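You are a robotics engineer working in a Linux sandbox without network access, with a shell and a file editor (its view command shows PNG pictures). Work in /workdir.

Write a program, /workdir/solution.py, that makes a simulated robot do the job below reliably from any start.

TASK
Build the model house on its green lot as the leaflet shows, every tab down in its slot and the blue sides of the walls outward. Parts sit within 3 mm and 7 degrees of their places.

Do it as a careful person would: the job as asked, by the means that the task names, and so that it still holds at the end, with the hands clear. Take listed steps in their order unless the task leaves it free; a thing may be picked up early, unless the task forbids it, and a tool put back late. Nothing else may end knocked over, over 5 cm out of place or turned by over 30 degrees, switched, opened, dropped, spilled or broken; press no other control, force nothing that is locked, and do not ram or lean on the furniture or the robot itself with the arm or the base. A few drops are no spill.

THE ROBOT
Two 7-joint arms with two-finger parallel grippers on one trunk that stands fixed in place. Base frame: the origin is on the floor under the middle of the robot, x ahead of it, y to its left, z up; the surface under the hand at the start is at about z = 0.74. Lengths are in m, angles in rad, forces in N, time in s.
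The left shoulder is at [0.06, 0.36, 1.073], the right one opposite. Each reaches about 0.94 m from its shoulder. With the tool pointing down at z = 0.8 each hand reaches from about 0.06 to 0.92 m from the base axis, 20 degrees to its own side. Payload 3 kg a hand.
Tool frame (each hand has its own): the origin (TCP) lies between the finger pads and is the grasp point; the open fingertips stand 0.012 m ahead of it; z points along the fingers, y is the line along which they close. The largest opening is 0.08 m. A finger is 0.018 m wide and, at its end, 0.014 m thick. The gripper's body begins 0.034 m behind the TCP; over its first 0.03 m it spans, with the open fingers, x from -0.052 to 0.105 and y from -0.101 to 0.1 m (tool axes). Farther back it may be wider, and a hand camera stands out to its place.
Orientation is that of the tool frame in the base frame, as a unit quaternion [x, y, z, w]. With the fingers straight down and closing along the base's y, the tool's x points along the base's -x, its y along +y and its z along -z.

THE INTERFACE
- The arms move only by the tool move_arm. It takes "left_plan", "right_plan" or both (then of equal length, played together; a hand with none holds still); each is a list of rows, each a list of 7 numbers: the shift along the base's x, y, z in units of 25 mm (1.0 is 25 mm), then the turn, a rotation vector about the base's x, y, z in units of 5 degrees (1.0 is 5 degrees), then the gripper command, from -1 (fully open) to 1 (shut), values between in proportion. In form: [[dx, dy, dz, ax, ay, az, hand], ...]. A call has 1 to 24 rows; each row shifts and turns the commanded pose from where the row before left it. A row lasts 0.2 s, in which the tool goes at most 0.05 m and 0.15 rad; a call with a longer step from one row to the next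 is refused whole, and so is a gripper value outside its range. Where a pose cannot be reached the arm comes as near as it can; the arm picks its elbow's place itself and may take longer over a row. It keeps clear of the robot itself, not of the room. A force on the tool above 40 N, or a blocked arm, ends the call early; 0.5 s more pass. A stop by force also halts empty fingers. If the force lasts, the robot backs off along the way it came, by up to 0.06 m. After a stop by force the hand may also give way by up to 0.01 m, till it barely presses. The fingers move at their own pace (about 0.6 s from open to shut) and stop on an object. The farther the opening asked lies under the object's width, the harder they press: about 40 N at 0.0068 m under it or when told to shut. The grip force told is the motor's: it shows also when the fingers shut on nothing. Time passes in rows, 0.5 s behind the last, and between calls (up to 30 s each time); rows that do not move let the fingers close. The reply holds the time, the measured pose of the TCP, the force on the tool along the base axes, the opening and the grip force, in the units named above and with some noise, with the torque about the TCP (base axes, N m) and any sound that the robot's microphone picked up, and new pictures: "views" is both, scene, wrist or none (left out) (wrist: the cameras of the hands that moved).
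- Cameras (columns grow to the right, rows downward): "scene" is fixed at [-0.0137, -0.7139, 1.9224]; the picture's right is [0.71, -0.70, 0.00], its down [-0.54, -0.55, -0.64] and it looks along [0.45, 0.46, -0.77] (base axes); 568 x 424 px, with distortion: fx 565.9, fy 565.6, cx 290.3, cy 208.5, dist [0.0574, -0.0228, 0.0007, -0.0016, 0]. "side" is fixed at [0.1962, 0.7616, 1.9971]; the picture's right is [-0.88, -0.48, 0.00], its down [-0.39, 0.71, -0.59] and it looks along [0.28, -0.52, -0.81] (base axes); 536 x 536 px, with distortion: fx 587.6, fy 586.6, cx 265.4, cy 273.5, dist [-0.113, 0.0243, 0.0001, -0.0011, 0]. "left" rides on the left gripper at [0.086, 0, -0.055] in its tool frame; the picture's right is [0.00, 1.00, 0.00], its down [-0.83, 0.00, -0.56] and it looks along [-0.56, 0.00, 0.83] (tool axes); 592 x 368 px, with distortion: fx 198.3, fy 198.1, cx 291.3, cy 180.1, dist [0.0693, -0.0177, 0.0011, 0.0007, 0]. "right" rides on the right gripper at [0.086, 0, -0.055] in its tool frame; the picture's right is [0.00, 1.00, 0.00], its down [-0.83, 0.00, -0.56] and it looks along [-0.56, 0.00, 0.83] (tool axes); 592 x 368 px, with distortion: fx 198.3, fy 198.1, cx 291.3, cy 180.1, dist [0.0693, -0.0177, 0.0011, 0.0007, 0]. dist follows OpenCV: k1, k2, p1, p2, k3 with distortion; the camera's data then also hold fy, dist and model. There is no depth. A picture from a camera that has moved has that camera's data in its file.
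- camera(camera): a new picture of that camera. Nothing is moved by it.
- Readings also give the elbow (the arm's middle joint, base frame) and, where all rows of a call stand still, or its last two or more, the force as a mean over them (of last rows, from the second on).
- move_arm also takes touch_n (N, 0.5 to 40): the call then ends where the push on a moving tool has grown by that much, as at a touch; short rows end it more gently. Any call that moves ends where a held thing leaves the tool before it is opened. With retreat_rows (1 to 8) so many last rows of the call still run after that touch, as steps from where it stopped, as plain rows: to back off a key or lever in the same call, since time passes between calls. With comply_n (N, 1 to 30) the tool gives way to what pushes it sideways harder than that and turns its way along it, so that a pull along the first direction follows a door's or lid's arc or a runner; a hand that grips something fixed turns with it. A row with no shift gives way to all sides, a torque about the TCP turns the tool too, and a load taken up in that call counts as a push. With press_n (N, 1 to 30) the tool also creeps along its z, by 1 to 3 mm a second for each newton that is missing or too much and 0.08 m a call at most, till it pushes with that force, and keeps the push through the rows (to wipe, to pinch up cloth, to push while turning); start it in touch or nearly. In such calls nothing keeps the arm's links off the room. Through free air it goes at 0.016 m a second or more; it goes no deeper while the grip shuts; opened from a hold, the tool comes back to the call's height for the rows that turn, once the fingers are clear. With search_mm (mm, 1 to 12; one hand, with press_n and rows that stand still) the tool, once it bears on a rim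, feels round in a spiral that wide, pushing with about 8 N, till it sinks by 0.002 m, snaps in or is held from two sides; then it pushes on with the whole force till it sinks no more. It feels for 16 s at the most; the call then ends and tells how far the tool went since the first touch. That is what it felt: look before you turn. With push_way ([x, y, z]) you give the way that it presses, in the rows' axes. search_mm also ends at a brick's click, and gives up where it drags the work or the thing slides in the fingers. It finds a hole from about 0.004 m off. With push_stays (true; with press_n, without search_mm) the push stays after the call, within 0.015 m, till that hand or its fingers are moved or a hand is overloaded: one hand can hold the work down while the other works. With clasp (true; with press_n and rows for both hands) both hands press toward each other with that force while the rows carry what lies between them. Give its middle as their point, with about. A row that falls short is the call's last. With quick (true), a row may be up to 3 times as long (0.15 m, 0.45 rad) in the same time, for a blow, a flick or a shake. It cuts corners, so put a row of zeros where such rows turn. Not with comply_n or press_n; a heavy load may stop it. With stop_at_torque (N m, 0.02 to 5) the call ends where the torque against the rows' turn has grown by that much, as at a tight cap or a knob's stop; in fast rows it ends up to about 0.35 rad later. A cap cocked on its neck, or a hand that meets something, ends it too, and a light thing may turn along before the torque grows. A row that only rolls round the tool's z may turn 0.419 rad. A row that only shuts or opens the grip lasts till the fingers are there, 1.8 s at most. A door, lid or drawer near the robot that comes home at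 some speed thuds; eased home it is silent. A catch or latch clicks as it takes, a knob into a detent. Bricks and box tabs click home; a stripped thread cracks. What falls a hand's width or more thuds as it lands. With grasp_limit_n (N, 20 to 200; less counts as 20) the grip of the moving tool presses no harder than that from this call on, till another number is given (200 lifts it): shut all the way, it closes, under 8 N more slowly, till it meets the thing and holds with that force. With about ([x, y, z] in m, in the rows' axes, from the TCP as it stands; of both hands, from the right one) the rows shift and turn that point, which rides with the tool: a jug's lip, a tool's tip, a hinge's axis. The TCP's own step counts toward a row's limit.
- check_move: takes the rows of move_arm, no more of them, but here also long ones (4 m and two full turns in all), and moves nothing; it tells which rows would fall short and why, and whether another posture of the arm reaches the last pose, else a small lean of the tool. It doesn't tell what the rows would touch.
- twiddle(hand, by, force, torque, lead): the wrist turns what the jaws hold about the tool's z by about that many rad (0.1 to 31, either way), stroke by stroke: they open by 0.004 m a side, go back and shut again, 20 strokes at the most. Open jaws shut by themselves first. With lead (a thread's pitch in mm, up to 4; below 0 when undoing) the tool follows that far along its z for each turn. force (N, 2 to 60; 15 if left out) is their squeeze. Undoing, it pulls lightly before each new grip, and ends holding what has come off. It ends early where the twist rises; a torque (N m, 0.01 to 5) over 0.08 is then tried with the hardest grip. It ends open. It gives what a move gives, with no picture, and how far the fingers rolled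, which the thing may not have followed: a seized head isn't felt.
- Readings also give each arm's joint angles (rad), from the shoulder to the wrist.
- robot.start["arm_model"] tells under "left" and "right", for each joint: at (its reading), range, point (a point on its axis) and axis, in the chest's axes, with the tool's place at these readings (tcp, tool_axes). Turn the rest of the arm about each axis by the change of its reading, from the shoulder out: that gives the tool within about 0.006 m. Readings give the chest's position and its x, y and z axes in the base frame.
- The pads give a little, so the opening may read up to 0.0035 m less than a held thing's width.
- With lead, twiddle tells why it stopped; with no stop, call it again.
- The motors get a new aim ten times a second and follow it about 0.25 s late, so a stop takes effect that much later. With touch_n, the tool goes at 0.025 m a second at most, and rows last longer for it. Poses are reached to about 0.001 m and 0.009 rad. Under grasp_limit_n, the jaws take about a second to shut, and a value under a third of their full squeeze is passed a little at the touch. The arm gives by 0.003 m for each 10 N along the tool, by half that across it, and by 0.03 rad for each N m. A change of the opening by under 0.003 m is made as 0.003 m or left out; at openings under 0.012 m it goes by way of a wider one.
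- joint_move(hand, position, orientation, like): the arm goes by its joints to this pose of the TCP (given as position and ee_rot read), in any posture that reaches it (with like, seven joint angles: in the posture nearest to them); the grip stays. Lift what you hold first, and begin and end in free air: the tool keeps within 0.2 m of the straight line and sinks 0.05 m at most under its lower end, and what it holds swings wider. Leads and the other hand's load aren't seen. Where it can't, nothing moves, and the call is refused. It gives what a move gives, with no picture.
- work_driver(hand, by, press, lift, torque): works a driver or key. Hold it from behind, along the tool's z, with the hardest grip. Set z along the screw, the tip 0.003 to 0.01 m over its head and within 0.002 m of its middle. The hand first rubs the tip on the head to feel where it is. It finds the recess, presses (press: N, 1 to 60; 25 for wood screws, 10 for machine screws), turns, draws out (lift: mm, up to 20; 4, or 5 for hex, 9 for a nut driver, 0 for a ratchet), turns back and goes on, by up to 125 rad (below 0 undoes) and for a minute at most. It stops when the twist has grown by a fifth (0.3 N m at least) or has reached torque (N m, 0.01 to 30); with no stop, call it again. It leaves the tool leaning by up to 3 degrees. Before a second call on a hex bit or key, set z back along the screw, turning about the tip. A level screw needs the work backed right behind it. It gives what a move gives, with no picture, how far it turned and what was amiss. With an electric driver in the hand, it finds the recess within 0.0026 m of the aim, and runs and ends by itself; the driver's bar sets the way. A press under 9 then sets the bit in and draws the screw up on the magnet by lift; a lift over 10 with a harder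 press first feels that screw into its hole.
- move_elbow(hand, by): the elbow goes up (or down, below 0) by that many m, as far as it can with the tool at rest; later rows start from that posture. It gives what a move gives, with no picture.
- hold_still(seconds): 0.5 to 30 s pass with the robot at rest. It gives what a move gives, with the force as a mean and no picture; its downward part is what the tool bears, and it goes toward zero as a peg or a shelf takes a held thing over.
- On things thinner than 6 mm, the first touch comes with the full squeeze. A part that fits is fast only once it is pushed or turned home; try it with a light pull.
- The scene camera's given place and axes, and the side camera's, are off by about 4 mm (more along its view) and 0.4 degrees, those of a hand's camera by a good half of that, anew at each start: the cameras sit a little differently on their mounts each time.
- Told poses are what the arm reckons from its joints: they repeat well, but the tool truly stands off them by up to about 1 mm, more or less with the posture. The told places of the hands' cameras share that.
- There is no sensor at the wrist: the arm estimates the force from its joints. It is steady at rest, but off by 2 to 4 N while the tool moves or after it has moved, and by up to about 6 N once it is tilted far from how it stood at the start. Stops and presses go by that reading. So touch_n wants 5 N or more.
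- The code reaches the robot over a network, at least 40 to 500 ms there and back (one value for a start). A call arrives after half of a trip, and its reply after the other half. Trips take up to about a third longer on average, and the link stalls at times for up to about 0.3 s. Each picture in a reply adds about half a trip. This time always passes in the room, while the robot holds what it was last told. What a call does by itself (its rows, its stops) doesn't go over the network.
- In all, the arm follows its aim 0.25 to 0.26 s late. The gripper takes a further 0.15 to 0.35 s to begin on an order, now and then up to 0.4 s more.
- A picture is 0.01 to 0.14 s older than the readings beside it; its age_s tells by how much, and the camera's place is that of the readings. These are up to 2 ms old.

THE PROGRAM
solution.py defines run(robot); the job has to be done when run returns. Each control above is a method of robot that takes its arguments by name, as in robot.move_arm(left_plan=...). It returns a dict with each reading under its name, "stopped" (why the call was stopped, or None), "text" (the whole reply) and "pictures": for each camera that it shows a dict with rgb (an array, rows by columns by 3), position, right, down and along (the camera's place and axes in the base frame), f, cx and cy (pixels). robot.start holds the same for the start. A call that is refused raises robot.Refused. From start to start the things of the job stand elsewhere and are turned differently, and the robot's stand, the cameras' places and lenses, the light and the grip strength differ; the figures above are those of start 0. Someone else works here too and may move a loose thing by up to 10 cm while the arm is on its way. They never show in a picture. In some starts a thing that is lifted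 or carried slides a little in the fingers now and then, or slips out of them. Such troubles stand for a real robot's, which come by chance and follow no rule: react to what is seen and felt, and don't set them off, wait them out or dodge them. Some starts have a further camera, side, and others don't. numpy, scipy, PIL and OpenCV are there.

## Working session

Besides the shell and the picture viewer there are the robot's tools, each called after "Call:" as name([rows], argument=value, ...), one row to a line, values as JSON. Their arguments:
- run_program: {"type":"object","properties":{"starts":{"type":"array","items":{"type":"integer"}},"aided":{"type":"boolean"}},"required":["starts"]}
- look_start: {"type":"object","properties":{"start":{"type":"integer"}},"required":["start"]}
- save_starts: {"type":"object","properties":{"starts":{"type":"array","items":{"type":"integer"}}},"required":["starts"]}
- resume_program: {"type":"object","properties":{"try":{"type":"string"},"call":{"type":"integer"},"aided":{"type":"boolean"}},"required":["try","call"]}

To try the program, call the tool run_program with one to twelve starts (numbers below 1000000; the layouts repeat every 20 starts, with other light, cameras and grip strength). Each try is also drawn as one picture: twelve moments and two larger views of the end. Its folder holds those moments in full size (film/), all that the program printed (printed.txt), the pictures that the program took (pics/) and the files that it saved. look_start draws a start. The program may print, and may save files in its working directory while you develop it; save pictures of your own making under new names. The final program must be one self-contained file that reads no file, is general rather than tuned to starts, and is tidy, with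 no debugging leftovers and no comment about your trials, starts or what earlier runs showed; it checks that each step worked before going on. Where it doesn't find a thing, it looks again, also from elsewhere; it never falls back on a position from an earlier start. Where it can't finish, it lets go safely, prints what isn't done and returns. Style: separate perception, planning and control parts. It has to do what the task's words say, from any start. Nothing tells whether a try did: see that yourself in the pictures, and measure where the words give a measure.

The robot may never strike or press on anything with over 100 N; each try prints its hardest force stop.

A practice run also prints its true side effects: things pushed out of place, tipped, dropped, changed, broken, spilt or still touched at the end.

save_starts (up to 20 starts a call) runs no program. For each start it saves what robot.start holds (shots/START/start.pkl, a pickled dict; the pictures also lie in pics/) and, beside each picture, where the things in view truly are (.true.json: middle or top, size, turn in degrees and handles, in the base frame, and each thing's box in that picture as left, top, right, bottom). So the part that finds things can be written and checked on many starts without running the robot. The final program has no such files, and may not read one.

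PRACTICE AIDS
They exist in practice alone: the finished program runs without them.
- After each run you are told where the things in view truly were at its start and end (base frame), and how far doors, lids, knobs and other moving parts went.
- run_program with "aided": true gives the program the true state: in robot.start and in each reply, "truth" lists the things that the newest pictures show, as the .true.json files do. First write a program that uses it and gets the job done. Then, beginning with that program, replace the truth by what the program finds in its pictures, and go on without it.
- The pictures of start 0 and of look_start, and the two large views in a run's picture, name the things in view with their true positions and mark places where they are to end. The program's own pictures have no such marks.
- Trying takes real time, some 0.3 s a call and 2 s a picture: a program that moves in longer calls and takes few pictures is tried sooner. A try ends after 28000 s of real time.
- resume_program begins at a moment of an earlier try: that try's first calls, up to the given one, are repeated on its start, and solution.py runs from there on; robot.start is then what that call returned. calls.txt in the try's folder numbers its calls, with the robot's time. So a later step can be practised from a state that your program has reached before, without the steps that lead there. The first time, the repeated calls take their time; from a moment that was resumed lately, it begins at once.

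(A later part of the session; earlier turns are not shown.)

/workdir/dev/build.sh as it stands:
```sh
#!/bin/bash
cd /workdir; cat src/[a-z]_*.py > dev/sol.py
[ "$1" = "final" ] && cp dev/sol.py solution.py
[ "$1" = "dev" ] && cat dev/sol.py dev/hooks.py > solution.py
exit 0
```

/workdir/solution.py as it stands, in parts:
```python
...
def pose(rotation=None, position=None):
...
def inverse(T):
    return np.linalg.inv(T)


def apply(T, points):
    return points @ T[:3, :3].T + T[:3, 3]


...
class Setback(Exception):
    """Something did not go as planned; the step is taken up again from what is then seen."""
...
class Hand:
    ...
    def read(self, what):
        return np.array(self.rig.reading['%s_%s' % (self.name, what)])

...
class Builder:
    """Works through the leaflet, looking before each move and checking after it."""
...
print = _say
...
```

```bash
cd /workdir; sed -n 128,138p src/c_perception.py; cat src/e_control.py; cat dev/hooks.py; cat dev/stress.py; cat dev/resume.py
```

```text
        self.height, self.low, self.high = 0.74, np.array([0.35, -0.55]), np.array([1.1, 0.55])
        self.bases = bases

    def support(self, point):
        """The height of the level surface under a point."""
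        return max((base.pose[2, 3] for base in self.bases if base.pose is not None
                    and (np.abs(apply(inverse(base.pose), point)) < base.kind.body.high)[:2].all()), default=self.height)

    def grid(self, low, high, cell):
        xs, ys = [np.arange(low[k], high[k], cell) for k in (0, 1)]
        return np.stack(np.meshgrid(xs, ys, [self.height], indexing='ij'), -1)[:, :, 0].astype(np.float32)


# =============================================================================================
# Control
# =============================================================================================

# Strides and swings per row of 0.2 s.
TRAVEL, CARRY, CAREFUL, GUARDED, CREEP = (0.045, 0.14), (0.022, 0.1), (0.008, 0.05), (0.0025, 0.02), (0.001, 0.01)
TOUCH = 7.0
ROWS_PER_CALL = 24


class Dropped(Setback):
    def __init__(self, part):
        super().__init__('the %s slipped out of the fingers' % part.kind.name)
        self.part = part


class Lost(Setback):
    def __init__(self, thing):
        super().__init__('the %s is not seen where it was' % thing.kind.name)
        self.thing = thing


def paced(start, legs):
    """One pose per row along legs of (poses, pace); the tool comes to rest at the end of each."""
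    rows = []
    for poses, (stride, swing) in legs:
        path = [rows[-1] if rows else start, *poses]
        spans = [max(distance_between(a, b) / stride, angle_between(a, b) / swing, 1e-9)
                 for a, b in zip(path, path[1:])]
        marks = np.r_[0, np.cumsum(spans)]
        for mark in np.linspace(0, marks[-1], int(np.ceil(marks[-1])) + 1)[1:]:
            k = min(np.searchsorted(marks, mark), len(spans))
            rows.append(nudge(path[k - 1], difference(path[k], path[k - 1]) * (mark - marks[k - 1]) / spans[k - 1]))
        rows.append(path[-1])
    return rows


class Hand:
    """One arm and its gripper: moves them, and keeps track of what they hold."""

    def __init__(self, rig, name):
        self.rig, self.name, self.arm, self.eye = rig, name, Arm(name, rig.robot.start), Eye()
        self.opening, self.setbacks = WIDEST, 0
        self.aim = self.part = self.grasp = self.part_width = self.held_width = None

    def read(self, what):
        return np.array(self.rig.reading['%s_%s' % (self.name, what)])

    @property
    def tool(self):
        return pose(Rotation.from_quat(self.read('ee_rot')).as_matrix(), self.read('position'))

    @property
    def origin(self):
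        """The pose from which the next rows count: the last aim, and a share of the error made in reaching it."""
        if self.aim is None or not self.is_at(self.aim, 6 * MM, 3 * DEG):
            return self.tool
        return nudge(self.aim, 0.4 * difference(self.tool, self.aim))

    @property
    def width(self):
        return float(self.read('gripper_width'))

    @property
    def shape(self):
        return self.arm.shape(self.tool, self.width, self.read('joint angles'))

    @property
    def slouch(self):
        """How far the elbow has strayed from the top of its circle."""
        return np.linalg.norm(self.read('elbow') - self.arm.links(self.tool[:3, 3], self.tool[:3, 2]).elbow)

    def is_at(self, goal, distance, angle):
        return distance_between(self.tool, goal) < distance and angle_between(self.tool, goal) < angle

    def rows(self, poses):
        """The rows that lead from the first of these poses through the others."""
        steps = [difference(b, a) / np.repeat([25 * MM, 5 * DEG], 3) for a, b in zip(poses, poses[1:])]
        return [[*step.tolist(), 1 - float(self.opening) / 0.04] for step in steps]

    def track_load(self):
        """Carry the held part's pose along, and notice when it is gone."""
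        if self.part:
            self.part.pose = self.tool @ inverse(self.grasp)
            slipped = '(%s hand): the held thing left' % self.name in (self.rig.reading['stopped'] or '')
            if slipped or self.width < 0.45 * self.held_width:
                part, self.part = self.part, None
                raise Dropped(part)

    def follow(self, legs, pace):
        """Go through free air, and check that the hand got there."""
        if not legs:
            return
        goal = legs[-1][-1]
        stopped = self.rig.play({self: paced(self.origin, [(leg, pace) for leg in legs])})
        if not stopped and not self.is_at(goal, 3 * MM, 2 * DEG) and self.is_at(goal, 12 * MM, 5 * DEG):
            self.aim = None
            stopped = self.rig.play({self: paced(self.tool, [([goal], CAREFUL)])})
        if stopped or not self.is_at(goal, 5 * MM, 3 * DEG):
            self.arm.balk(goal)
            raise Setback('the %s hand did not get where it was sent' % self.name)

    def feel(self, *stages, touch=TOUCH):
        """Go to each (pose, pace) in turn, stopping at a touch. Returns whether something was touched."""
        return bool(self.rig.play({self: paced(self.origin, [([goal], pace) for goal, pace in stages])}, touch_n=touch))

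    def ease(self):
        """Stop pushing against whatever holds the tool back."""
        if self.aim is not None and not self.is_at(self.aim, 1.2 * MM, 2 * DEG):
            self.rig.play({self: [self.tool] * 2})

    def skim(self):
        """Feel for the ground, and stop with the fingertips just clear of it. Returns how much lower that is."""
        before = self.tool
        if self.feel((shift(0, 0, -7 * MM) @ before, CREEP)):
            self.feel((shift(0, 0, 0.5 * MM) @ self.tool, CREEP))
        return (before - self.tool)[2, 3]

    def grope(self, way, force, breadth):
        """Push along a way while feeling round for the hole."""
        self.rig.play({self: [self.origin] * 2}, press_n=force, search_mm=breadth / MM, push_way=way.tolist())
        self.aim = None

    def raise_elbow(self):
        if self.slouch > 0.07:
            self.rig.call('move_elbow', hand=self.name, by=0.2)

    def unwind(self):
        """Take up the plain posture again, if the joints have wandered from it; the hand must be in free air."""
        tool = self.tool
        plain = self.arm.plain_posture(tool)
        if self.slouch > 0.07 or abs(self.read('joint angles')[0] - plain[0]) > 0.9:
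            self.rig.call('joint_move', hand=self.name, position=tool[:3, 3].tolist(),
                          orientation=Rotation.from_matrix(tool[:3, :3]).as_quat().tolist(), like=plain.tolist())

    def set_opening(self, opening):
        if abs(opening - self.opening) > 2 * MM:
            self.opening = opening
            self.rig.play({self: [self.origin]})

    def take(self, part, grasp, width):
        """Close on a part, and check by the opening that it is between the fingers."""
        self.set_opening(0)
        if not max(width - 5 * MM, 1 * MM) < self.width < width + 4 * MM:
            raise Setback('the fingers did not close on the ' + part.kind.name)
        self.part, self.grasp, self.part_width, self.held_width, self.setbacks = part, grasp, width, self.width, 0

    def let_go(self, opening):
        """Open, and draw back along the fingers."""
        self.part = None
        self.set_opening(opening)
        self.rig.play({self: paced(self.origin, [([backed(self.tool, 12 * MM)], (0.005, 0.05)),
                                                 ([backed(self.tool, BACK_OFF)], CARRY)])})

    def set_down(self, ground):
        """Go straight down till what is held meets something, or the fingers near the ground, and let go."""
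        self.feel((shift(0, 0, ground + 16 * MM - self.tool[2, 3]) @ self.tool, GUARDED))
        self.let_go(min(self.width + 12 * MM, WIDEST))


class Rig:
    """The robot: its two hands and its latest readings."""

    def __init__(self, robot):
        self.robot, self.reading = robot, robot.start
        self.hands = [Hand(self, name) for name in ('left', 'right')]

    def other(self, hand):
        return self.hands[hand is self.hands[0]]

    def holder(self, part):
        return next((hand for hand in self.hands if hand.part is part), None)

    def hand_of(self, arm):
        return next(hand for hand in self.hands if hand.arm is arm)

    def call(self, control, **arguments):
        try:
            self.reading = getattr(self.robot, control)(**arguments)
        except self.robot.Refused as refusal:
            raise Setback(refusal) from None
        for hand in self.hands:
            hand.track_load()

    def play(self, paths, **guards):
        """Play one pose per row for each hand given. Returns why the robot stopped early, or None."""
        count = max(map(len, paths.values()))
        paths = {hand: [hand.origin, *path, *path[-1:] * (count - len(path))] for hand, path in paths.items()}
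        for hand in paths:
            hand.aim = None
        for first in range(0, count, ROWS_PER_CALL):
            pieces = {hand: path[first:first + ROWS_PER_CALL + 1] for hand, path in paths.items()}
            if not all(hand.is_at(piece[0], 12 * MM, 5 * DEG) for hand, piece in pieces.items()):
                return 'fell short'
            self.call('move_arm', **{hand.name + '_plan': hand.rows(piece) for hand, piece in pieces.items()}, **guards)
            if self.reading['stopped']:
                return self.reading['stopped']
        for hand, path in paths.items():
            hand.aim = path[-1]
        return None

    def move_both(self, goals):
        """Both empty hands at once, on straight lines high above the table."""
        if self.play({hand: paced(hand.origin, [(hand.arm.sweep(hand.tool, goal), TRAVEL)])
                      for hand, goal in zip(self.hands, goals)}):
            raise Setback('the hands were stopped on their way')

    def picture(self, hand, world):
        picture = self.robot.camera(camera=hand.name)['pictures'][hand.name]
        robot_parts = fingers(hand.tool, hand.width) + self.other(hand).shape
        return View(hand.eye, picture, robot_parts, world.known(), world.table)


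# ---- development hooks ----
import os as _os, time as _time, pickle as _pickle, traceback as _tb, functools as _ft
np.set_printoptions(precision=1, suppress=True, linewidth=200)
_S = SimpleNamespace(log=None, depth=0, n=0, t=0.0, builder=None, truth=None, rec=None, npic=0)
def _log(*a):
    if _S.log: print('%4d %5.0f %4.0f %s%s' % (_S.n, _S.t, _time.process_time(), ' ' * _S.depth, ' '.join(map(str, a))), file=_S.log, flush=True)
def _mm(v): return np.round(np.asarray(v) * 1e3, 1)
def _six(d): return '%s %s' % (_mm(d[:3]), np.round(d[3:] / DEG, 1))
def _name(a):
    if isinstance(a, Thing): return a.kind.name
    if isinstance(a, Hand): return a.name
    if isinstance(a, float): return '%.3f' % a
    if isinstance(a, Exception): return repr(a)
    return ''
def _wrap(owner, name, after=None, before=None):
    f = getattr(owner, name) if not isinstance(owner, dict) else owner[name]
    @_ft.wraps(f)
    def g(*a, **k):
        pre = before(*a, **k) if before else None
        if not after: _log(name, *filter(None, map(_name, a)))
        _S.depth += 1
        try: r = f(*a, **k)
        finally: _S.depth -= 1
        if after:
            m = after(r, pre, *a, **k)
            if m: _log(name, m)
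        return r
    if isinstance(owner, dict): owner[name] = g
    else: setattr(owner, name, g)
_TN = {'hall wall': 'notched hall wall', 'gable': 'gable wall', 'lot': 'model lot'}
def _err(th):
    if not _S.truth or th.pose is None: return ''
    key = th.kind.name.split()[0]
    c = [t for t in _S.truth if key in t['name']]
    if not c: return ''
    t = min(c, key=lambda t: np.linalg.norm(th.middle - t['centre']))
    return 'ERR%s' % _mm(th.middle - t['centre'])
def _fit(f): return 'c%.1f e%.2f n%.0f %s' % (f.colour, f.edges, f.covered, 'ok' if f.good else 'BAD')
def _off(part):
    b = _S.builder
    if part not in b.steps or b.world.lot.pose is None: return ''
    s = nearest_twin(part.kind, b.seat(part), part.pose); d = difference(inverse(s) @ part.pose, np.eye(4))
    return 'seat ' + _six(d) if np.linalg.norm(d[:3]) < .1 else ''
def _tilt(T): return 'tilt%.0f' % (np.arccos(np.clip(-T[2, 2], -1, 1)) / DEG)
for _n in ('install', 'recover', 'press', 'set_aside', 'abandon', 'clear_away', 'clear_neighbour', 'dislodge', 'take', 'shove', 'pick_up', 'hand_over', 'put_down', 'insert', 'withdraw', 'mend', 'lower'):
    if hasattr(Builder, _n): _wrap(Builder, _n)
for _n in ('survey', 'hunt', 'locate', 'sweep_table'): _wrap(Scout, _n)
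_wrap(globals(), 'search', lambda r, p, kind, views, *a, **k: '%s v%d %s' % (kind.name, len(views), r and '%s at %s z%s %s' % (_fit(r[1]), _mm(r[0].middle).round(), np.round(r[0].pose[:3, 2] * 100), _err(r[0]))))
_wrap(World, 'absent', lambda r, p, *a: r and str([t.kind.name for t in r]))
_wrap(World, 'calibrate', lambda r, p, w, views: ' | '.join(_six(difference(h.eye.mount, np.eye(4))) for h in _S.builder.rig.hands) + ' table %.1f %s' % (w.table.height * 1e3, _err(w.lot)))
_J = []
_wrap(globals(), 'judge', lambda r, p, *a: _J.__setitem__(slice(None), [r]))
_wrap(World, 'confirm', lambda r, p, w, part, *a: '%s %s %s %s' % (r, _fit(_J[0]), _six(difference(part.pose, p)), _err(part)), lambda w, part, *a: part.pose)
_wrap(World, 'fit_in_hand', lambda r, p, w, part, tool, *a, **k: '%s in tool %s %s' % (_fit(r), _six(difference(inverse(tool) @ part.pose, inverse(tool) @ p)), _err(part)), lambda w, part, *a, **k: part.pose)
_wrap(World, 'fit_with_lot', lambda r, p, w, part, f, views: 'part %s lot %s dlot %s %s slack %s' % (_fit(r[0]), _fit(r[1]), _six(difference(w.lot.pose, p)), _off(part), [_six(difference(v.slack, np.eye(4))) for v in views[1:]]), lambda w, *a: w.lot.pose)
_wrap(Transfer, 'pick', lambda r, p, t: r and '%s %s g%s o%.0f' % (r.arm.name, _tilt(t.part.pose @ r.grasp), _mm(r.grasp[:3, 3]), r.opening * 1e3) or 'NONE')
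_wrap(Transfer, 'place', lambda r, p, t, arm, g, w: r and '%s %s k%d c%.1f' % (arm.name, _tilt(r.seat @ g), r.index, r.cost) or 'NONE')
def _force(h): return np.array(h.rig.reading[h.name + '_force'])
_wrap(Hand, 'feel', lambda r, p, h, *st, **k: '%s %s left %s F%s w%.1f' % (h.name, 'TOUCH' if r else '-', _six(difference(h.tool, st[-1][0])), _force(h), h.width * 1e3))
_wrap(Hand, 'grope', lambda r, p, h, *a: '%s F%s %s' % (_six(difference(h.tool, p)), _force(h), h.rig.reading['stopped']), lambda h, *a: h.tool)
_wrap(Hand, 'skim', lambda r, p, h: '%.1f' % (r * 1e3))
_wrap(World, 'check_ends', lambda r, p, w, part, v: part.pose is not p and 'FLIPPED', lambda w, part, v: part.pose)
_wrap(Hand, 'take', lambda r, p, h, *a: 'w%.1f F%s' % (h.width * 1e3, _force(h)))
def _noroute(r, p, R):
    if r: return
    _S.noroute = getattr(_S, 'noroute', 0) + 1
    if _S.noroute < 4 and 'null' not in _S.log.name:
        _pickle.dump((R.arm.name, *R.ends, *R.openings, R.load and (R.load.kind.name, R.load.pose), [(t.kind.name, t.pose) for t in R.scene.things], R.scene.berths, R.scene.floor), open(_S.log.name + '.route%d' % _S.noroute, 'wb'))
    return R.arm.name + ' NONE'
_wrap(Router, 'plan', _noroute)
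_wrap(Router, 'winding', lambda r, p, R, tries: tries and '%s %s' % (R.arm.name, r and len(sum(r, []))))
_wrap(Transfer, 'shove', lambda r, p, t, g: r and '%s %s tips %.0f' % (r.arm.name, _mm(r.stroke), r.tool[2, 3] * 1e3 - 12) or 'NONE')
_wrap(Scout, 'post_observer', lambda r, p, s, w, pts, *a: r and 'd(tool) %s' % _mm((pts.mean(0) - (r[0].tool @ CAMERA_ON_TOOL)[:3, 3]) @ w.tool[:3, :3]).round() or 'NONE')
_wrap(Hand, 'raise_elbow', lambda r, p, h: p > .07 and '%s %.2f->%.2f' % (h.name, p, h.slouch), lambda h: h.slouch)
_wrap(Hand, 'unwind', lambda r, p, h: p[0] != _S.n and '%s %.2f->%.2f %s' % (h.name, p[1], h.slouch, h.read('joint angles')), lambda h: (_S.n, h.slouch))
_wrap(Builder, 'inspect', lambda r, p, b: str([t.kind.name for t in r]))
_wrap(Table, 'find_edges', lambda r, p, t, v: '%s %s' % (_mm(t.low), _mm(t.high)))
_wrap(Builder, '__init__', lambda r, p, b, *a: setattr(_S, 'builder', b))
class _Robot:
    def __init__(s, robot):
        s.robot, s.start, s.Refused = robot, robot.start, robot.Refused
        s.keep('start', {}, robot.start)
    def keep(s, name, k, r):
        if r.get('truth'):
            _S.truth = r['truth']
        if _S.rec:
            q = dict(r); q.pop('text', None) if r.get('truth') else None
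            q['pictures'] = {n: dict(p, rgb=cv2.imencode('.png', p['rgb'], [cv2.IMWRITE_PNG_COMPRESSION, 1])[1]) for n, p in (r.get('pictures') or {}).items() if name != 'start'}
            _pickle.dump((name, k, q), _S.rec); _S.rec.flush()
    def __getattr__(s, name):
        def call(**k):
            r = getattr(s.robot, name)(**k); _S.n += 1; _S.t = r.get('t', _S.t)
            s.keep(name, k, r)
            if r.get('stopped') and 'as much as was asked' not in r['stopped']: _log('STOPPED', r['stopped'][:150])
            for line in r.get('text', '').split('\n'):
                if 'sound' in line.lower() or 'heard' in line.lower(): _log('SOUND', line[:100])
            return r
        return call
_run, _print = run, print
def _say(*a, **k):
    if 'file' not in k: _log('SAY', *a)
    _print(*a, **k)
print = _say
def run(robot, replay=None):
    _S.log = replay or open('log.txt', 'w'); _S.rec = None if replay else open('rec.pkl', 'wb')
    try: _run(_Robot(robot))
    except Exception: _log(_tb.format_exc()); _print(_tb.format_exc()[-600:])
    _print('calls', _S.n, 'sim', round(_S.t), 'cpu', round(_time.process_time()))
"""stress.py RATE [parts]: a practice solution.py that lets parts go on their way, to exercise the recovery"""
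import sys,os
os.system('./build.sh dev')
open('/workdir/solution.py','a').write('''
_DUE, _play, _RATE, _WHICH = {}, Rig.play, %s, %s
def _dropping(rig, paths, **guards):
    for hand, path in paths.items():
        if hand.part and not guards and len(path) > 3 and hand.part in _DUE and hand.opening == 0:
            _DUE[hand.part] -= len(path)
            if _DUE[hand.part] <= 0:
                cut = max(len(path) + _DUE.pop(hand.part), 1); _play(rig, {hand: path[:cut]})
                part, hand.part, hand.opening = hand.part, None, min(hand.width + 14 * MM, WIDEST)
                _log('LET GO', part.kind.name, _mm(part.middle).round())
                _play(rig, {hand: [hand.origin]}); hand.opening = 0; _play(rig, {hand: [hand.origin]})
                raise Dropped(part)
    return _play(rig, paths, **guards)
Rig.play = _dropping
def _build(b):
    rng = np.random.default_rng(int(abs(np.sum(b.rig.reading['left_joint angles']) + np.sum(b.rig.reading['right_position'])) * 1e6) + %d)
    for k, p in enumerate(b.steps):
        if rng.random() < _RATE and k in _WHICH: _DUE[p] = int(rng.integers(1, 5) if rng.random() < .4 else rng.integers(5, 24))
    b.persist(b.scout.survey)
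    for part in b.steps:
        try:
            if part.kind is ROOF: b.mend()
            b.persist(b.install, part); b.placed.append(part)
        except Impasse as e:
            _print('GAVE UP', part.kind.name, e); _log('GAVE UP', part.kind.name)
            if part.kind in RACK_ORDER: return
    b.mend()
Builder.build = _build
print = lambda *a, **k: _print(*a, **k) if 'file' in k else (_log('SAY', *a), a[0] != 'setback:' and _print(*a))
'''%(sys.argv[1],sys.argv[2] if len(sys.argv)>2 else 'range(15)',int(sys.argv[3]) if len(sys.argv)>3 else 0))
"""resume.py RUN CALL [parts]: writes a solution.py that carries on from that call with the state believed then."""
import sys,base64,zlib
from see import *
run,n=sys.argv[1],int(sys.argv[2]); count=int(sys.argv[3]) if len(sys.argv)>3 else 15
S=dict(states(run,0)[n]); first=next(records(run))[2]
S['start']={k:v for k,v in first.items() if k not in('pictures','truth','text')}
blob=base64.b64encode(zlib.compress(pickle.dumps(S))).decode()
os.system('./build.sh dev')
open('/workdir/solution.py','a').write('''
import base64 as _b64, zlib as _z
_R = _pickle.loads(_z.decompress(_b64.b64decode(%r)))
_init = Builder.__init__
def _resumed(b, robot):
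    now = robot.start; robot.start = _R['start']; _init(b, robot); robot.start = now
    b.rig.call('hold_still', seconds=0.5); W = b.world; vars(W.table).update(_R['table'])
    for t, p in zip([W.stand, *W.bases, *W.parts], _R['poses']): t.pose = p
    for h, (name, mount, col, part, grasp, pw, tool, width) in zip(b.rig.hands, _R['hands']):
        h.eye.mount, h.eye.table_colour, h.opening = mount, col, h.width
        if part is not None: h.part, h.grasp, h.part_width, h.held_width, h.opening = W.parts[part], grasp, pw, h.width, 0
    b.placed = W.parts[:_R['placed']]
def _build(b):
    for part in b.world.parts[_R['placed']:][:%d]:
        b.persist(b.install, part); b.placed.append(part)
Builder.__init__, Builder.build = _resumed, _build
'''%(blob,count))
print('placed',S['placed'])
```

```bash
cd /workdir; python - <<'E'
p='src/c_perception.py'
s=open(p).read()
old="""        return max((base.pose[2, 3] for base in self.bases if base.pose is not None
                    and (np.abs(apply(inverse(base.pose), point)) < base.kind.body.high)[:2].all()), default=self.height)
"""
new="""        under = [base for base in self.bases if base.pose is not None
                 and (np.abs(apply(inverse(base.pose), point)) < base.kind.body.high)[:2].all()]
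        return max((base.pose[2, 3] for base in under), default=self.height)
"""
assert old in s
open(p,'w').write(s.replace(old,new))
E
awk 'length>120 {print FILENAME": "FNR}' src/*; dev/build.sh final; python - <<'E'
import ast,re,collections
src=open('/workdir/solution.py').read()
t=ast.parse(src)
defs=[]
for n in ast.walk(t):
    if isinstance(n,(ast.FunctionDef,ast.ClassDef)): defs.append(n.name)
for n in t.body:
    if isinstance(n,ast.Assign):
        for x in ast.walk(n.targets[0]):
            if isinstance(x,ast.Name): defs.append(x.id)
    if isinstance(n,(ast.Import,ast.ImportFrom)):
        for a in n.names: defs.append(a.asname or a.name)
for n in ast.walk(t):
    if isinstance(n,ast.Attribute) and isinstance(n.ctx,ast.Store): defs.append(n.attr)
w=collections.Counter(re.findall(r'\w+',src))
print([d for d in set(defs) if w[d]<2])
# unused locals / args
for f in ast.walk(t):
    if isinstance(f,ast.FunctionDef):
        st={x.id for x in ast.walk(f) if isinstance(x,ast.Name) and isinstance(x.ctx,ast.Store)}|{a.arg for a in f.args.args}
        ld={x.id for x in ast.walk(f) if isinstance(x,ast.Name) and isinstance(x.ctx,ast.Load)}
        u=st-ld-{'_','self'}
        if u: print(f.name,u)
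E
python -m pyflakes solution.py 2>&1 | head; cd dev; python resume.py 024_start301 577 1; sed -n 570,585p ../runs/024_start301/calls.txt
```

```text
[]
python3.13: No module named pyflakes
placed 8
570 1166.3 s move_arm
571 1168.6 s move_arm
572 1168.7 s camera
573 1173.6 s move_arm
574 1173.7 s camera
575 1179.5 s move_arm
576 1180.9 s move_arm
577 1181.0 s camera
578 1185.0 s move_arm
579 1185.2 s camera
580 1189.0 s move_arm
581 1189.1 s camera
582 1192.1 s move_arm
583 1194.1 s move_arm
584 1194.2 s camera
585 1197.8 s move_arm
```

Call:
resume_program(try="024_start301", call=577, aided=true)

```text
start 301: the program ran to its end; ended at 1268 s after 41 calls; force stops 0; side effects: none; picture: runs/028_start301/film.png
truly, at the start (base frame, m): model lot middle [0.676, 0.004, 0.751], turned -81.0 degrees; notched hall wall middle [0.612, 0.215, 0.778], turned -6.0 degrees; cross wall middle [0.615, 0.249, 0.778], turned -6.0 degrees; cross wall middle [0.619, 0.283, 0.778], turned -6.0 degrees; window wall middle [0.622, 0.317, 0.779], turned -6.0 degrees; door wall middle [0.626, 0.35, 0.779], turned -6.0 degrees; gable wall middle [0.629, 0.384, 0.793], turned -6.0 degrees; gable wall middle [0.633, 0.418, 0.793], turned -6.0 degrees; picket fence middle [0.636, 0.452, 0.764], turned -6.0 degrees; model chimney middle [0.588, -0.211, 0.804], turned -94.0 degrees; model porch middle [0.792, -0.51, 0.766], turned -103.0 degrees; model cypress middle [0.468, -0.096, 0.753], turned -25.0 degrees; model cypress middle [0.655, -0.281, 0.753], turned 121.0 degrees; model cherry tree middle [0.471, -0.261, 0.774], turned -151.0 degrees; model yard sign middle [0.49, -0.453, 0.768], turned -26.0 degrees; model roof middle [0.765, -0.298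, 0.764], turned -106.0 degrees
truly, at the end (base frame, m): model lot middle [0.679, 0.005, 0.751], turned -81.0 degrees; notched hall wall middle [0.707, 0.02, 0.783], turned 99.0 degrees; cross wall middle [0.702, 0.051, 0.783], turned 9.0 degrees; cross wall middle [0.712, -0.012, 0.783], turned 9.0 degrees; window wall middle [0.758, 0.028, 0.785], turned 99.0 degrees; door wall middle [0.656, 0.012, 0.785], turned -81.0 degrees; gable wall middle [0.694, 0.106, 0.798], turned -171.0 degrees; gable wall middle [0.72, -0.066, 0.798], turned 9.0 degrees; picket fence middle [0.636, 0.452, 0.764], turned -6.0 degrees; model chimney middle [0.722, -0.08, 0.809], turned -81.0 degrees; model porch middle [0.635, 0.044, 0.78], turned 99.0 degrees; model cypress middle [0.468, -0.096, 0.753], turned -25.0 degrees; model cypress middle [0.655, -0.281, 0.753], turned 121.0 degrees; model cherry tree middle [0.471, -0.261, 0.774], turned -151.0 degrees; model yard sign middle [0.49, -0.453, 0.768], turned -26.0 degrees; model roof middle [0.765, -0.298, 0.764], turned -106.0 degrees
not done: roof, cherry tree, cypress, cypress, sign, fence
calls 41 sim 1268 cpu 8
```

```bash
cd /workdir/dev; python resume.py 024_start301 577 2; cat >> ../solution.py <<'E'
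_LEFT = {}
_arr = Builder.arrange
def _failing(b, part, destination):
    _LEFT.setdefault(part, 6)
    if _LEFT[part] > 0:
        _LEFT[part] -= 1
        raise Setback('forced')
    return _arr(b, part, destination)
Builder.arrange = _failing
E
```

```text
placed 8
```

Call:
resume_program(try="024_start301", call=577, aided=true)

```text
start 301: the program ran to its end; ended at 1459 s after 126 calls; force stops 0; side effects: none; picture: runs/029_start301/film.png
truly, at the start (base frame, m): model lot middle [0.676, 0.004, 0.751], turned -81.0 degrees; notched hall wall middle [0.612, 0.215, 0.778], turned -6.0 degrees; cross wall middle [0.615, 0.249, 0.778], turned -6.0 degrees; cross wall middle [0.619, 0.283, 0.778], turned -6.0 degrees; window wall middle [0.622, 0.317, 0.779], turned -6.0 degrees; door wall middle [0.626, 0.35, 0.779], turned -6.0 degrees; gable wall middle [0.629, 0.384, 0.793], turned -6.0 degrees; gable wall middle [0.633, 0.418, 0.793], turned -6.0 degrees; picket fence middle [0.636, 0.452, 0.764], turned -6.0 degrees; model chimney middle [0.588, -0.211, 0.804], turned -94.0 degrees; model porch middle [0.792, -0.51, 0.766], turned -103.0 degrees; model cypress middle [0.468, -0.096, 0.753], turned -25.0 degrees; model cypress middle [0.655, -0.281, 0.753], turned 121.0 degrees; model cherry tree middle [0.471, -0.261, 0.774], turned -151.0 degrees; model yard sign middle [0.49, -0.453, 0.768], turned -26.0 degrees; model roof middle [0.765, -0.298, 0.764], turned -106.0 degrees
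truly, at the end (base frame, m): model lot middle [0.679, 0.005, 0.751], turned -81.0 degrees; notched hall wall middle [0.707, 0.02, 0.783], turned 99.0 degrees; cross wall middle [0.702, 0.051, 0.783], turned 9.0 degrees; cross wall middle [0.712, -0.012, 0.783], turned 9.0 degrees; window wall middle [0.758, 0.027, 0.785], turned 99.0 degrees; door wall middle [0.656, 0.012, 0.785], turned -81.0 degrees; gable wall middle [0.694, 0.106, 0.798], turned -171.0 degrees; gable wall middle [0.72, -0.066, 0.798], turned 9.0 degrees; picket fence middle [0.636, 0.452, 0.764], turned -6.0 degrees; model chimney middle [0.722, -0.08, 0.809], turned 99.0 degrees; model porch middle [0.635, 0.044, 0.78], turned 99.0 degrees; model cypress middle [0.468, -0.096, 0.753], turned -25.0 degrees; model cypress middle [0.655, -0.281, 0.753], turned 121.0 degrees; model cherry tree middle [0.471, -0.261, 0.774], turned -151.0 degrees; model yard sign middle [0.49, -0.453, 0.768], turned -26.0 degrees; model roof middle [0.707, 0.019, 0.836], turned -81.0 degrees
setback: forced
setback: forced
setback: forced
setback: forced
setback: forced
setback: forced
setback: forced
setback: forced
setback: forced
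setback: forced
setback: forced
setback: forced
setback: the roof slipped out of the fingers
not done: cherry tree, cypress, cypress, sign, fence
calls 126 sim 1459 cpu 28
```

```bash
cd /workdir; cut -c1-190 runs/029_start301/log.txt | grep -v "^ *[0-9]* *[0-9]* *[0-9]*  *\(search\|absent\)" | head -150
```

```text
   1  1182    0 install chimney
   1  1182    0  locate chimney
   5  1190    1  take chimney
   5  1190    3   pick right tilt0 g[ 0. -4. 68.] o27
   5  1190    3   pick_up chimney
   8  1196    3    confirm True c2.3 e0.86 n5949 ok [-0.1  0.4 -0. ] [-0.   0.1 -0.1] ERR[-0.2 -0.   0.2]
   9  1200    3    feel right - left [ 0.   0.3 -0.1] [ 0.1  0.1 -0. ] F[-0.3  0.   1.8] w27.4
  10  1202    3    feel right - left [0.3 0.2 0.2] [ 0.1  0.1 -0. ] F[ 0.  -0.9  0.1] w27.4
  11  1203    3    take w17.5 F[ 0.  -0.7 -0.1]
  12  1205    3    feel right - left [ 0.1 -0.3 -0.6] [0. 0. 0.] F[ 0.6 -1.4  0.7] w17.5
  12  1205    3 SAY setback: forced
  12  1205    3 recover Setback('forced')
  12  1205    3 install chimney
  12  1205    3 SAY setback: forced
  12  1205    3 recover Setback('forced')
  12  1205    3 install chimney
  12  1205    3 SAY setback: forced
  12  1205    3 recover Setback('forced')
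  12  1205    3 install chimney
  12  1205    5  put_down chimney
  12  1205    5 SAY setback: forced
  12  1205    5 recover Setback('forced')
  12  1205    5 install chimney
  12  1205    6  put_down chimney
  12  1205    6 SAY setback: forced
  12  1205    6 recover Setback('forced')
  12  1205    6 install chimney
  12  1205    7  put_down chimney
  12  1205    7 SAY setback: forced
  12  1205    7 recover Setback('forced')
  12  1205    7  abandon right
  16  1226    7   feel right - left [0.4 0.7 0.4] [-0.1 -0.1 -0. ] F[-0.1 -0.8  3.5] w17.5
  18  1229    8   locate chimney 0.300 0.300
  27  1244    8 install chimney
  27  1244    8  locate chimney
  31  1256    9  take chimney
  31  1256   10   pick left tilt15 g[ 0.  -3.9 49. ] o27
  31  1256   10   pick_up chimney
  33  1263   10    raise_elbow right 0.19->0.04
  36  1268   10    confirm True c2.6 e0.95 n4798 ok [ 0.7  1.5 -0.4] [ 0.2  0.  -0.1] ERR[ 0.2  1.4 -0.7]
  37  1272   10    feel left - left [-0.1 -0.8  0.3] [-0.4 -0.3  0.3] F[0.1 0.8 0.2] w27.4
  38  1274   10    feel left - left [0.3 0.  1. ] [-0.3  0.2 -0.1] F[-0.4  0.5 -0.6] w27.4
  39  1275   10    take w17.5 F[-0.5  0.8 -0.8]
  40  1277   10    feel left - left [-0.4 -0.4 -0.5] [0. 0. 0.] F[-0.7  1.6 -0.9] w17.5
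  40  1277   10  place NONE
  40  1277   11  hand_over left
  43  1286   11   raise_elbow left 0.08->0.06
  47  1292   11   fit_in_hand c2.0 e0.90 n7609 ok in tool [-0.4 -0.1  0.6] [-0.  -0.2  0. ] ERR[-0.4 -0.7  1.3]
  48  1296   11   feel right - left [ 0.9  0.3 -0.4] [-0.2 -0.  -0.1] F[0.1 0.2 0.8] w34.5
  49  1298   11   feel right - left [ 0.8  0.  -0. ] [-0.2 -0.  -0.1] F[-0.3 -0.2  1.7] w34.5
  50  1299   11   take w17.2 F[-3.2  0.5  1.9]
  53  1306   11  place right tilt7 k1 c0.1
  53  1306   11  insert right
  57  1319   12   post_observer d(tool) [  88. -237.  128.]
  59  1319   12   fit_in_hand c2.2 e0.89 n3803 ok in tool [ 2.5 -0.1  6.1] [-0.  2. -0.] ERR[ 0.9 -0.  -0.8]
  59  1319   12   fit_with_lot part c2.1 e0.88 n3825 ok lot c2.7 e0.86 n40307 ok dlot [ 0.4  0.3 -0. ] [0. 0. 0.] seat [-14.8   3.4  17.1] [ 1.8 -0.1 -0.1] slack ['[-0.5  0.   0.3] [-0.  -0.
  60  1321   12   feel right - left [ 0.3 -0.2  0.2] [ 0.2  0.1 -0.1] F[-0.4 -0.3  0.4] w17.2
  62  1321   12   fit_in_hand c2.0 e0.89 n3947 ok in tool [-0.4 -0.2  0.3] [ 0. -0.  0.] ERR[-0.3 -0.1 -1.6]
  62  1321   13   fit_with_lot part c1.9 e0.88 n3957 ok lot c2.7 e0.87 n40182 ok dlot [-0.3 -0.2 -0.4] [ 0. -0.  0.] seat [-14.   -0.5  22.6] [-0.1 -0.1 -0.1] slack ['[-0.6 -0.2  0.3] [ 0.  
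  62  1321   13   lower right
  63  1326   13    feel right - left [-0.3 -0.2  0.5] [ 0.  -0.1 -0.1] F[-0.5 -0.5  1.4] w17.2
  64  1330   13    feel right - left [-0.3  0.1  2.4] [ 0.   0.1 -0.1] F[-0.3 -1.5  5.5] w17.2
  67  1331   13   fit_in_hand c2.1 e0.81 n3483 ok in tool [-0.4 -0.1 -0.3] [ 0.  0. -0.] ERR[-0.  -0.2 -1.1]
  67  1331   13   fit_with_lot part c2.0 e0.80 n3502 ok lot c2.7 e0.85 n44293 ok dlot [0.5 0.4 0.4] [-0.  0. -0.] seat [-0.2  0.7 -0.4] [ 0.1 -0.  -0.1] slack ['[-0.4 -0.   0.2] [ 0.  -0.1 -
  71  1335   14  fit_with_lot part c1.8 e0.75 n2339 ok lot c2.6 e0.88 n37157 ok dlot [-0.3  0.4 -0.3] [-0.  -0.   0.1] seat [-0.4  0.1 -0.4] [-0.2 -0.  -0.3] slack ['[-0.6 -0.2  0.1] [ 0.  -
  71  1335   14 install roof
  71  1335   14  locate roof
  77  1347   14  take roof
  77  1347   15   pick right tilt0 g[ 0.  0. 97.] o30
  77  1347   15   pick_up roof
  80  1351   15    confirm True c2.8 e0.76 n41641 ok [ 0.5 -0.2  0.6] [-0.4 -0.2  0.1] ERR[-0.4  0.2  0.5]
  81  1355   15    feel right - left [ 0.4  0.3 -0.1] [-0.1  0.3  0.2] F[ 0.3 -1.2  1.2] w30.0
  82  1357   15    feel right - left [-0.   0.7 -0.4] [-0.1  0.3  0.2] F[-0.1 -1.3  0. ] w30.0
  83  1358   15    take w13.7 F[ 0.  -1.3 -0.1]
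  84  1360   15    feel right - left [ 0.1 -0.1 -0.5] [0. 0. 0.] F[ 0.8 -0.5  0. ] w13.7
  84  1360   15 SAY setback: forced
  84  1360   15 recover Setback('forced')
  84  1360   15 install roof
  84  1360   15 SAY setback: forced
  84  1360   15 recover Setback('forced')
  84  1360   15 install roof
  84  1360   15 SAY setback: forced
  84  1360   15 recover Setback('forced')
  84  1360   15 install roof
  84  1360   18  put_down roof
  84  1360   18 SAY setback: forced
  84  1360   18 recover Setback('forced')
  84  1360   18 install roof
  84  1360   20  put_down roof
  84  1360   20 SAY setback: forced
  84  1360   20 recover Setback('forced')
  84  1360   20 install roof
  84  1360   23  put_down roof
  84  1360   23 SAY setback: forced
  84  1360   23 recover Setback('forced')
  84  1360   23  abandon right
  87  1382   23    STOPPED stopped in row 24 (right hand): the held thing left the tool; the commanded pose is now the measured one
  87  1382   23    SOUND heard: thud
  87  1382   23 SAY setback: the roof slipped out of the fingers
  87  1382   23 recover Dropped('the roof slipped out of the fingers')
  89  1386   23  locate roof 0.300 0.300
  92  1390   23   raise_elbow right 0.08->0.07
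  98  1402   24 install roof
  98  1402   24  locate roof
 102  1407   25  take roof
 102  1407   25   pick left tilt15 g[ 1.   0.  96.9] o30
 102  1407   25   pick_up roof
 105  1413   25    confirm True c2.8 e0.84 n36402 ok [0.8 1.  0.4] [ 0.5 -0.3 -0.1] ERR[ 0.5 -0.1 -0.1]
 106  1417   25    feel left - left [ 0.4 -0.7 -0.3] [-0.2  0.2  0. ] F[-0.2  1.1  0.9] w30.2
 107  1419   25    feel left - left [ 0.5 -0.2  0.2] [ 0.2 -0.3 -0. ] F[ 0.   1.1 -0.7] w30.2
 108  1420   25    take w13.7 F[ 0.2  1.2 -0.1]
 109  1422   25    feel left - left [-0.2  0.1  0.3] [0. 0. 0.] F[-0.9  0.3 -1. ] w13.7
 109  1422   26  place left tilt15 k0 c0.3
 109  1422   26  insert left
 112  1433   26   post_observer d(tool) [236. 122. 206.]
 114  1433   26   fit_in_hand c2.8 e0.82 n57102 ok in tool [-0.4  0.3 -0.2] [-0.1 -0.2 -0. ] ERR[ 0.1  0.2 -0.2]
 114  1433   27   fit_with_lot part c2.8 e0.82 n57190 ok lot c2.3 e0.93 n12677 ok dlot [0.9 0.2 0.1] [-0.  -0.  -0.1] seat [ 0.  -1.2 42.6] [ 0.1 -0.2 -0.1] slack ['[0.  0.1 0.6] [-0.  -0.1 
 114  1433   27   lower left
 115  1437   27    feel left - left [-0.1 -0.3  0.1] [-0.2 -0.1 -0.1] F[-0.2  1.4 -1.2] w13.7
 117  1445   27    feel left - left [-0.  -1.   3.2] [ 0.1 -0.  -0. ] F[-2.9  2.2  7.8] w13.7
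 120  1446   27   fit_in_hand c2.9 e0.85 n57637 ok in tool [ 0.5 -0.3 -0. ] [0.1 0.1 0.1] ERR[0.6 0.3 0.6]
 120  1446   27   fit_with_lot part c2.9 e0.82 n57710 ok lot c2.5 e0.95 n24969 ok dlot [-0.4  0.2 -0.2] [-0.  -0.   0.1] seat [0.9 0.1 0.6] [-0.1  0.1 -0.1] slack ['[-0.  -0.1  0.2] [-0.  -0
 124  1451   28  fit_with_lot part c2.9 e0.80 n42213 ok lot c2.5 e0.94 n23733 ok dlot [ 0.3  0.2 -0.2] [ 0.  -0.  -0.1] seat [0.6 0.2 0.3] [ 0.1  0.3 -0.1] slack ['[ 0.  -0.2  0.5] [-0.  -0.
 124  1451   28 withdraw
 126  1459   28 SAY not done: cherry tree, cypress, cypress, sign, fence
```

```bash
cd /workdir; cp -r src /tmp/src_030; dev/build.sh final; grep -c "_log\|truth" solution.py; python -c "import ast;ast.parse(open('solution.py').read())"; md5sum solution.py
```

```text
0
c8ee18e233055f00d5a9e8f4de7aaaf0  solution.py
```

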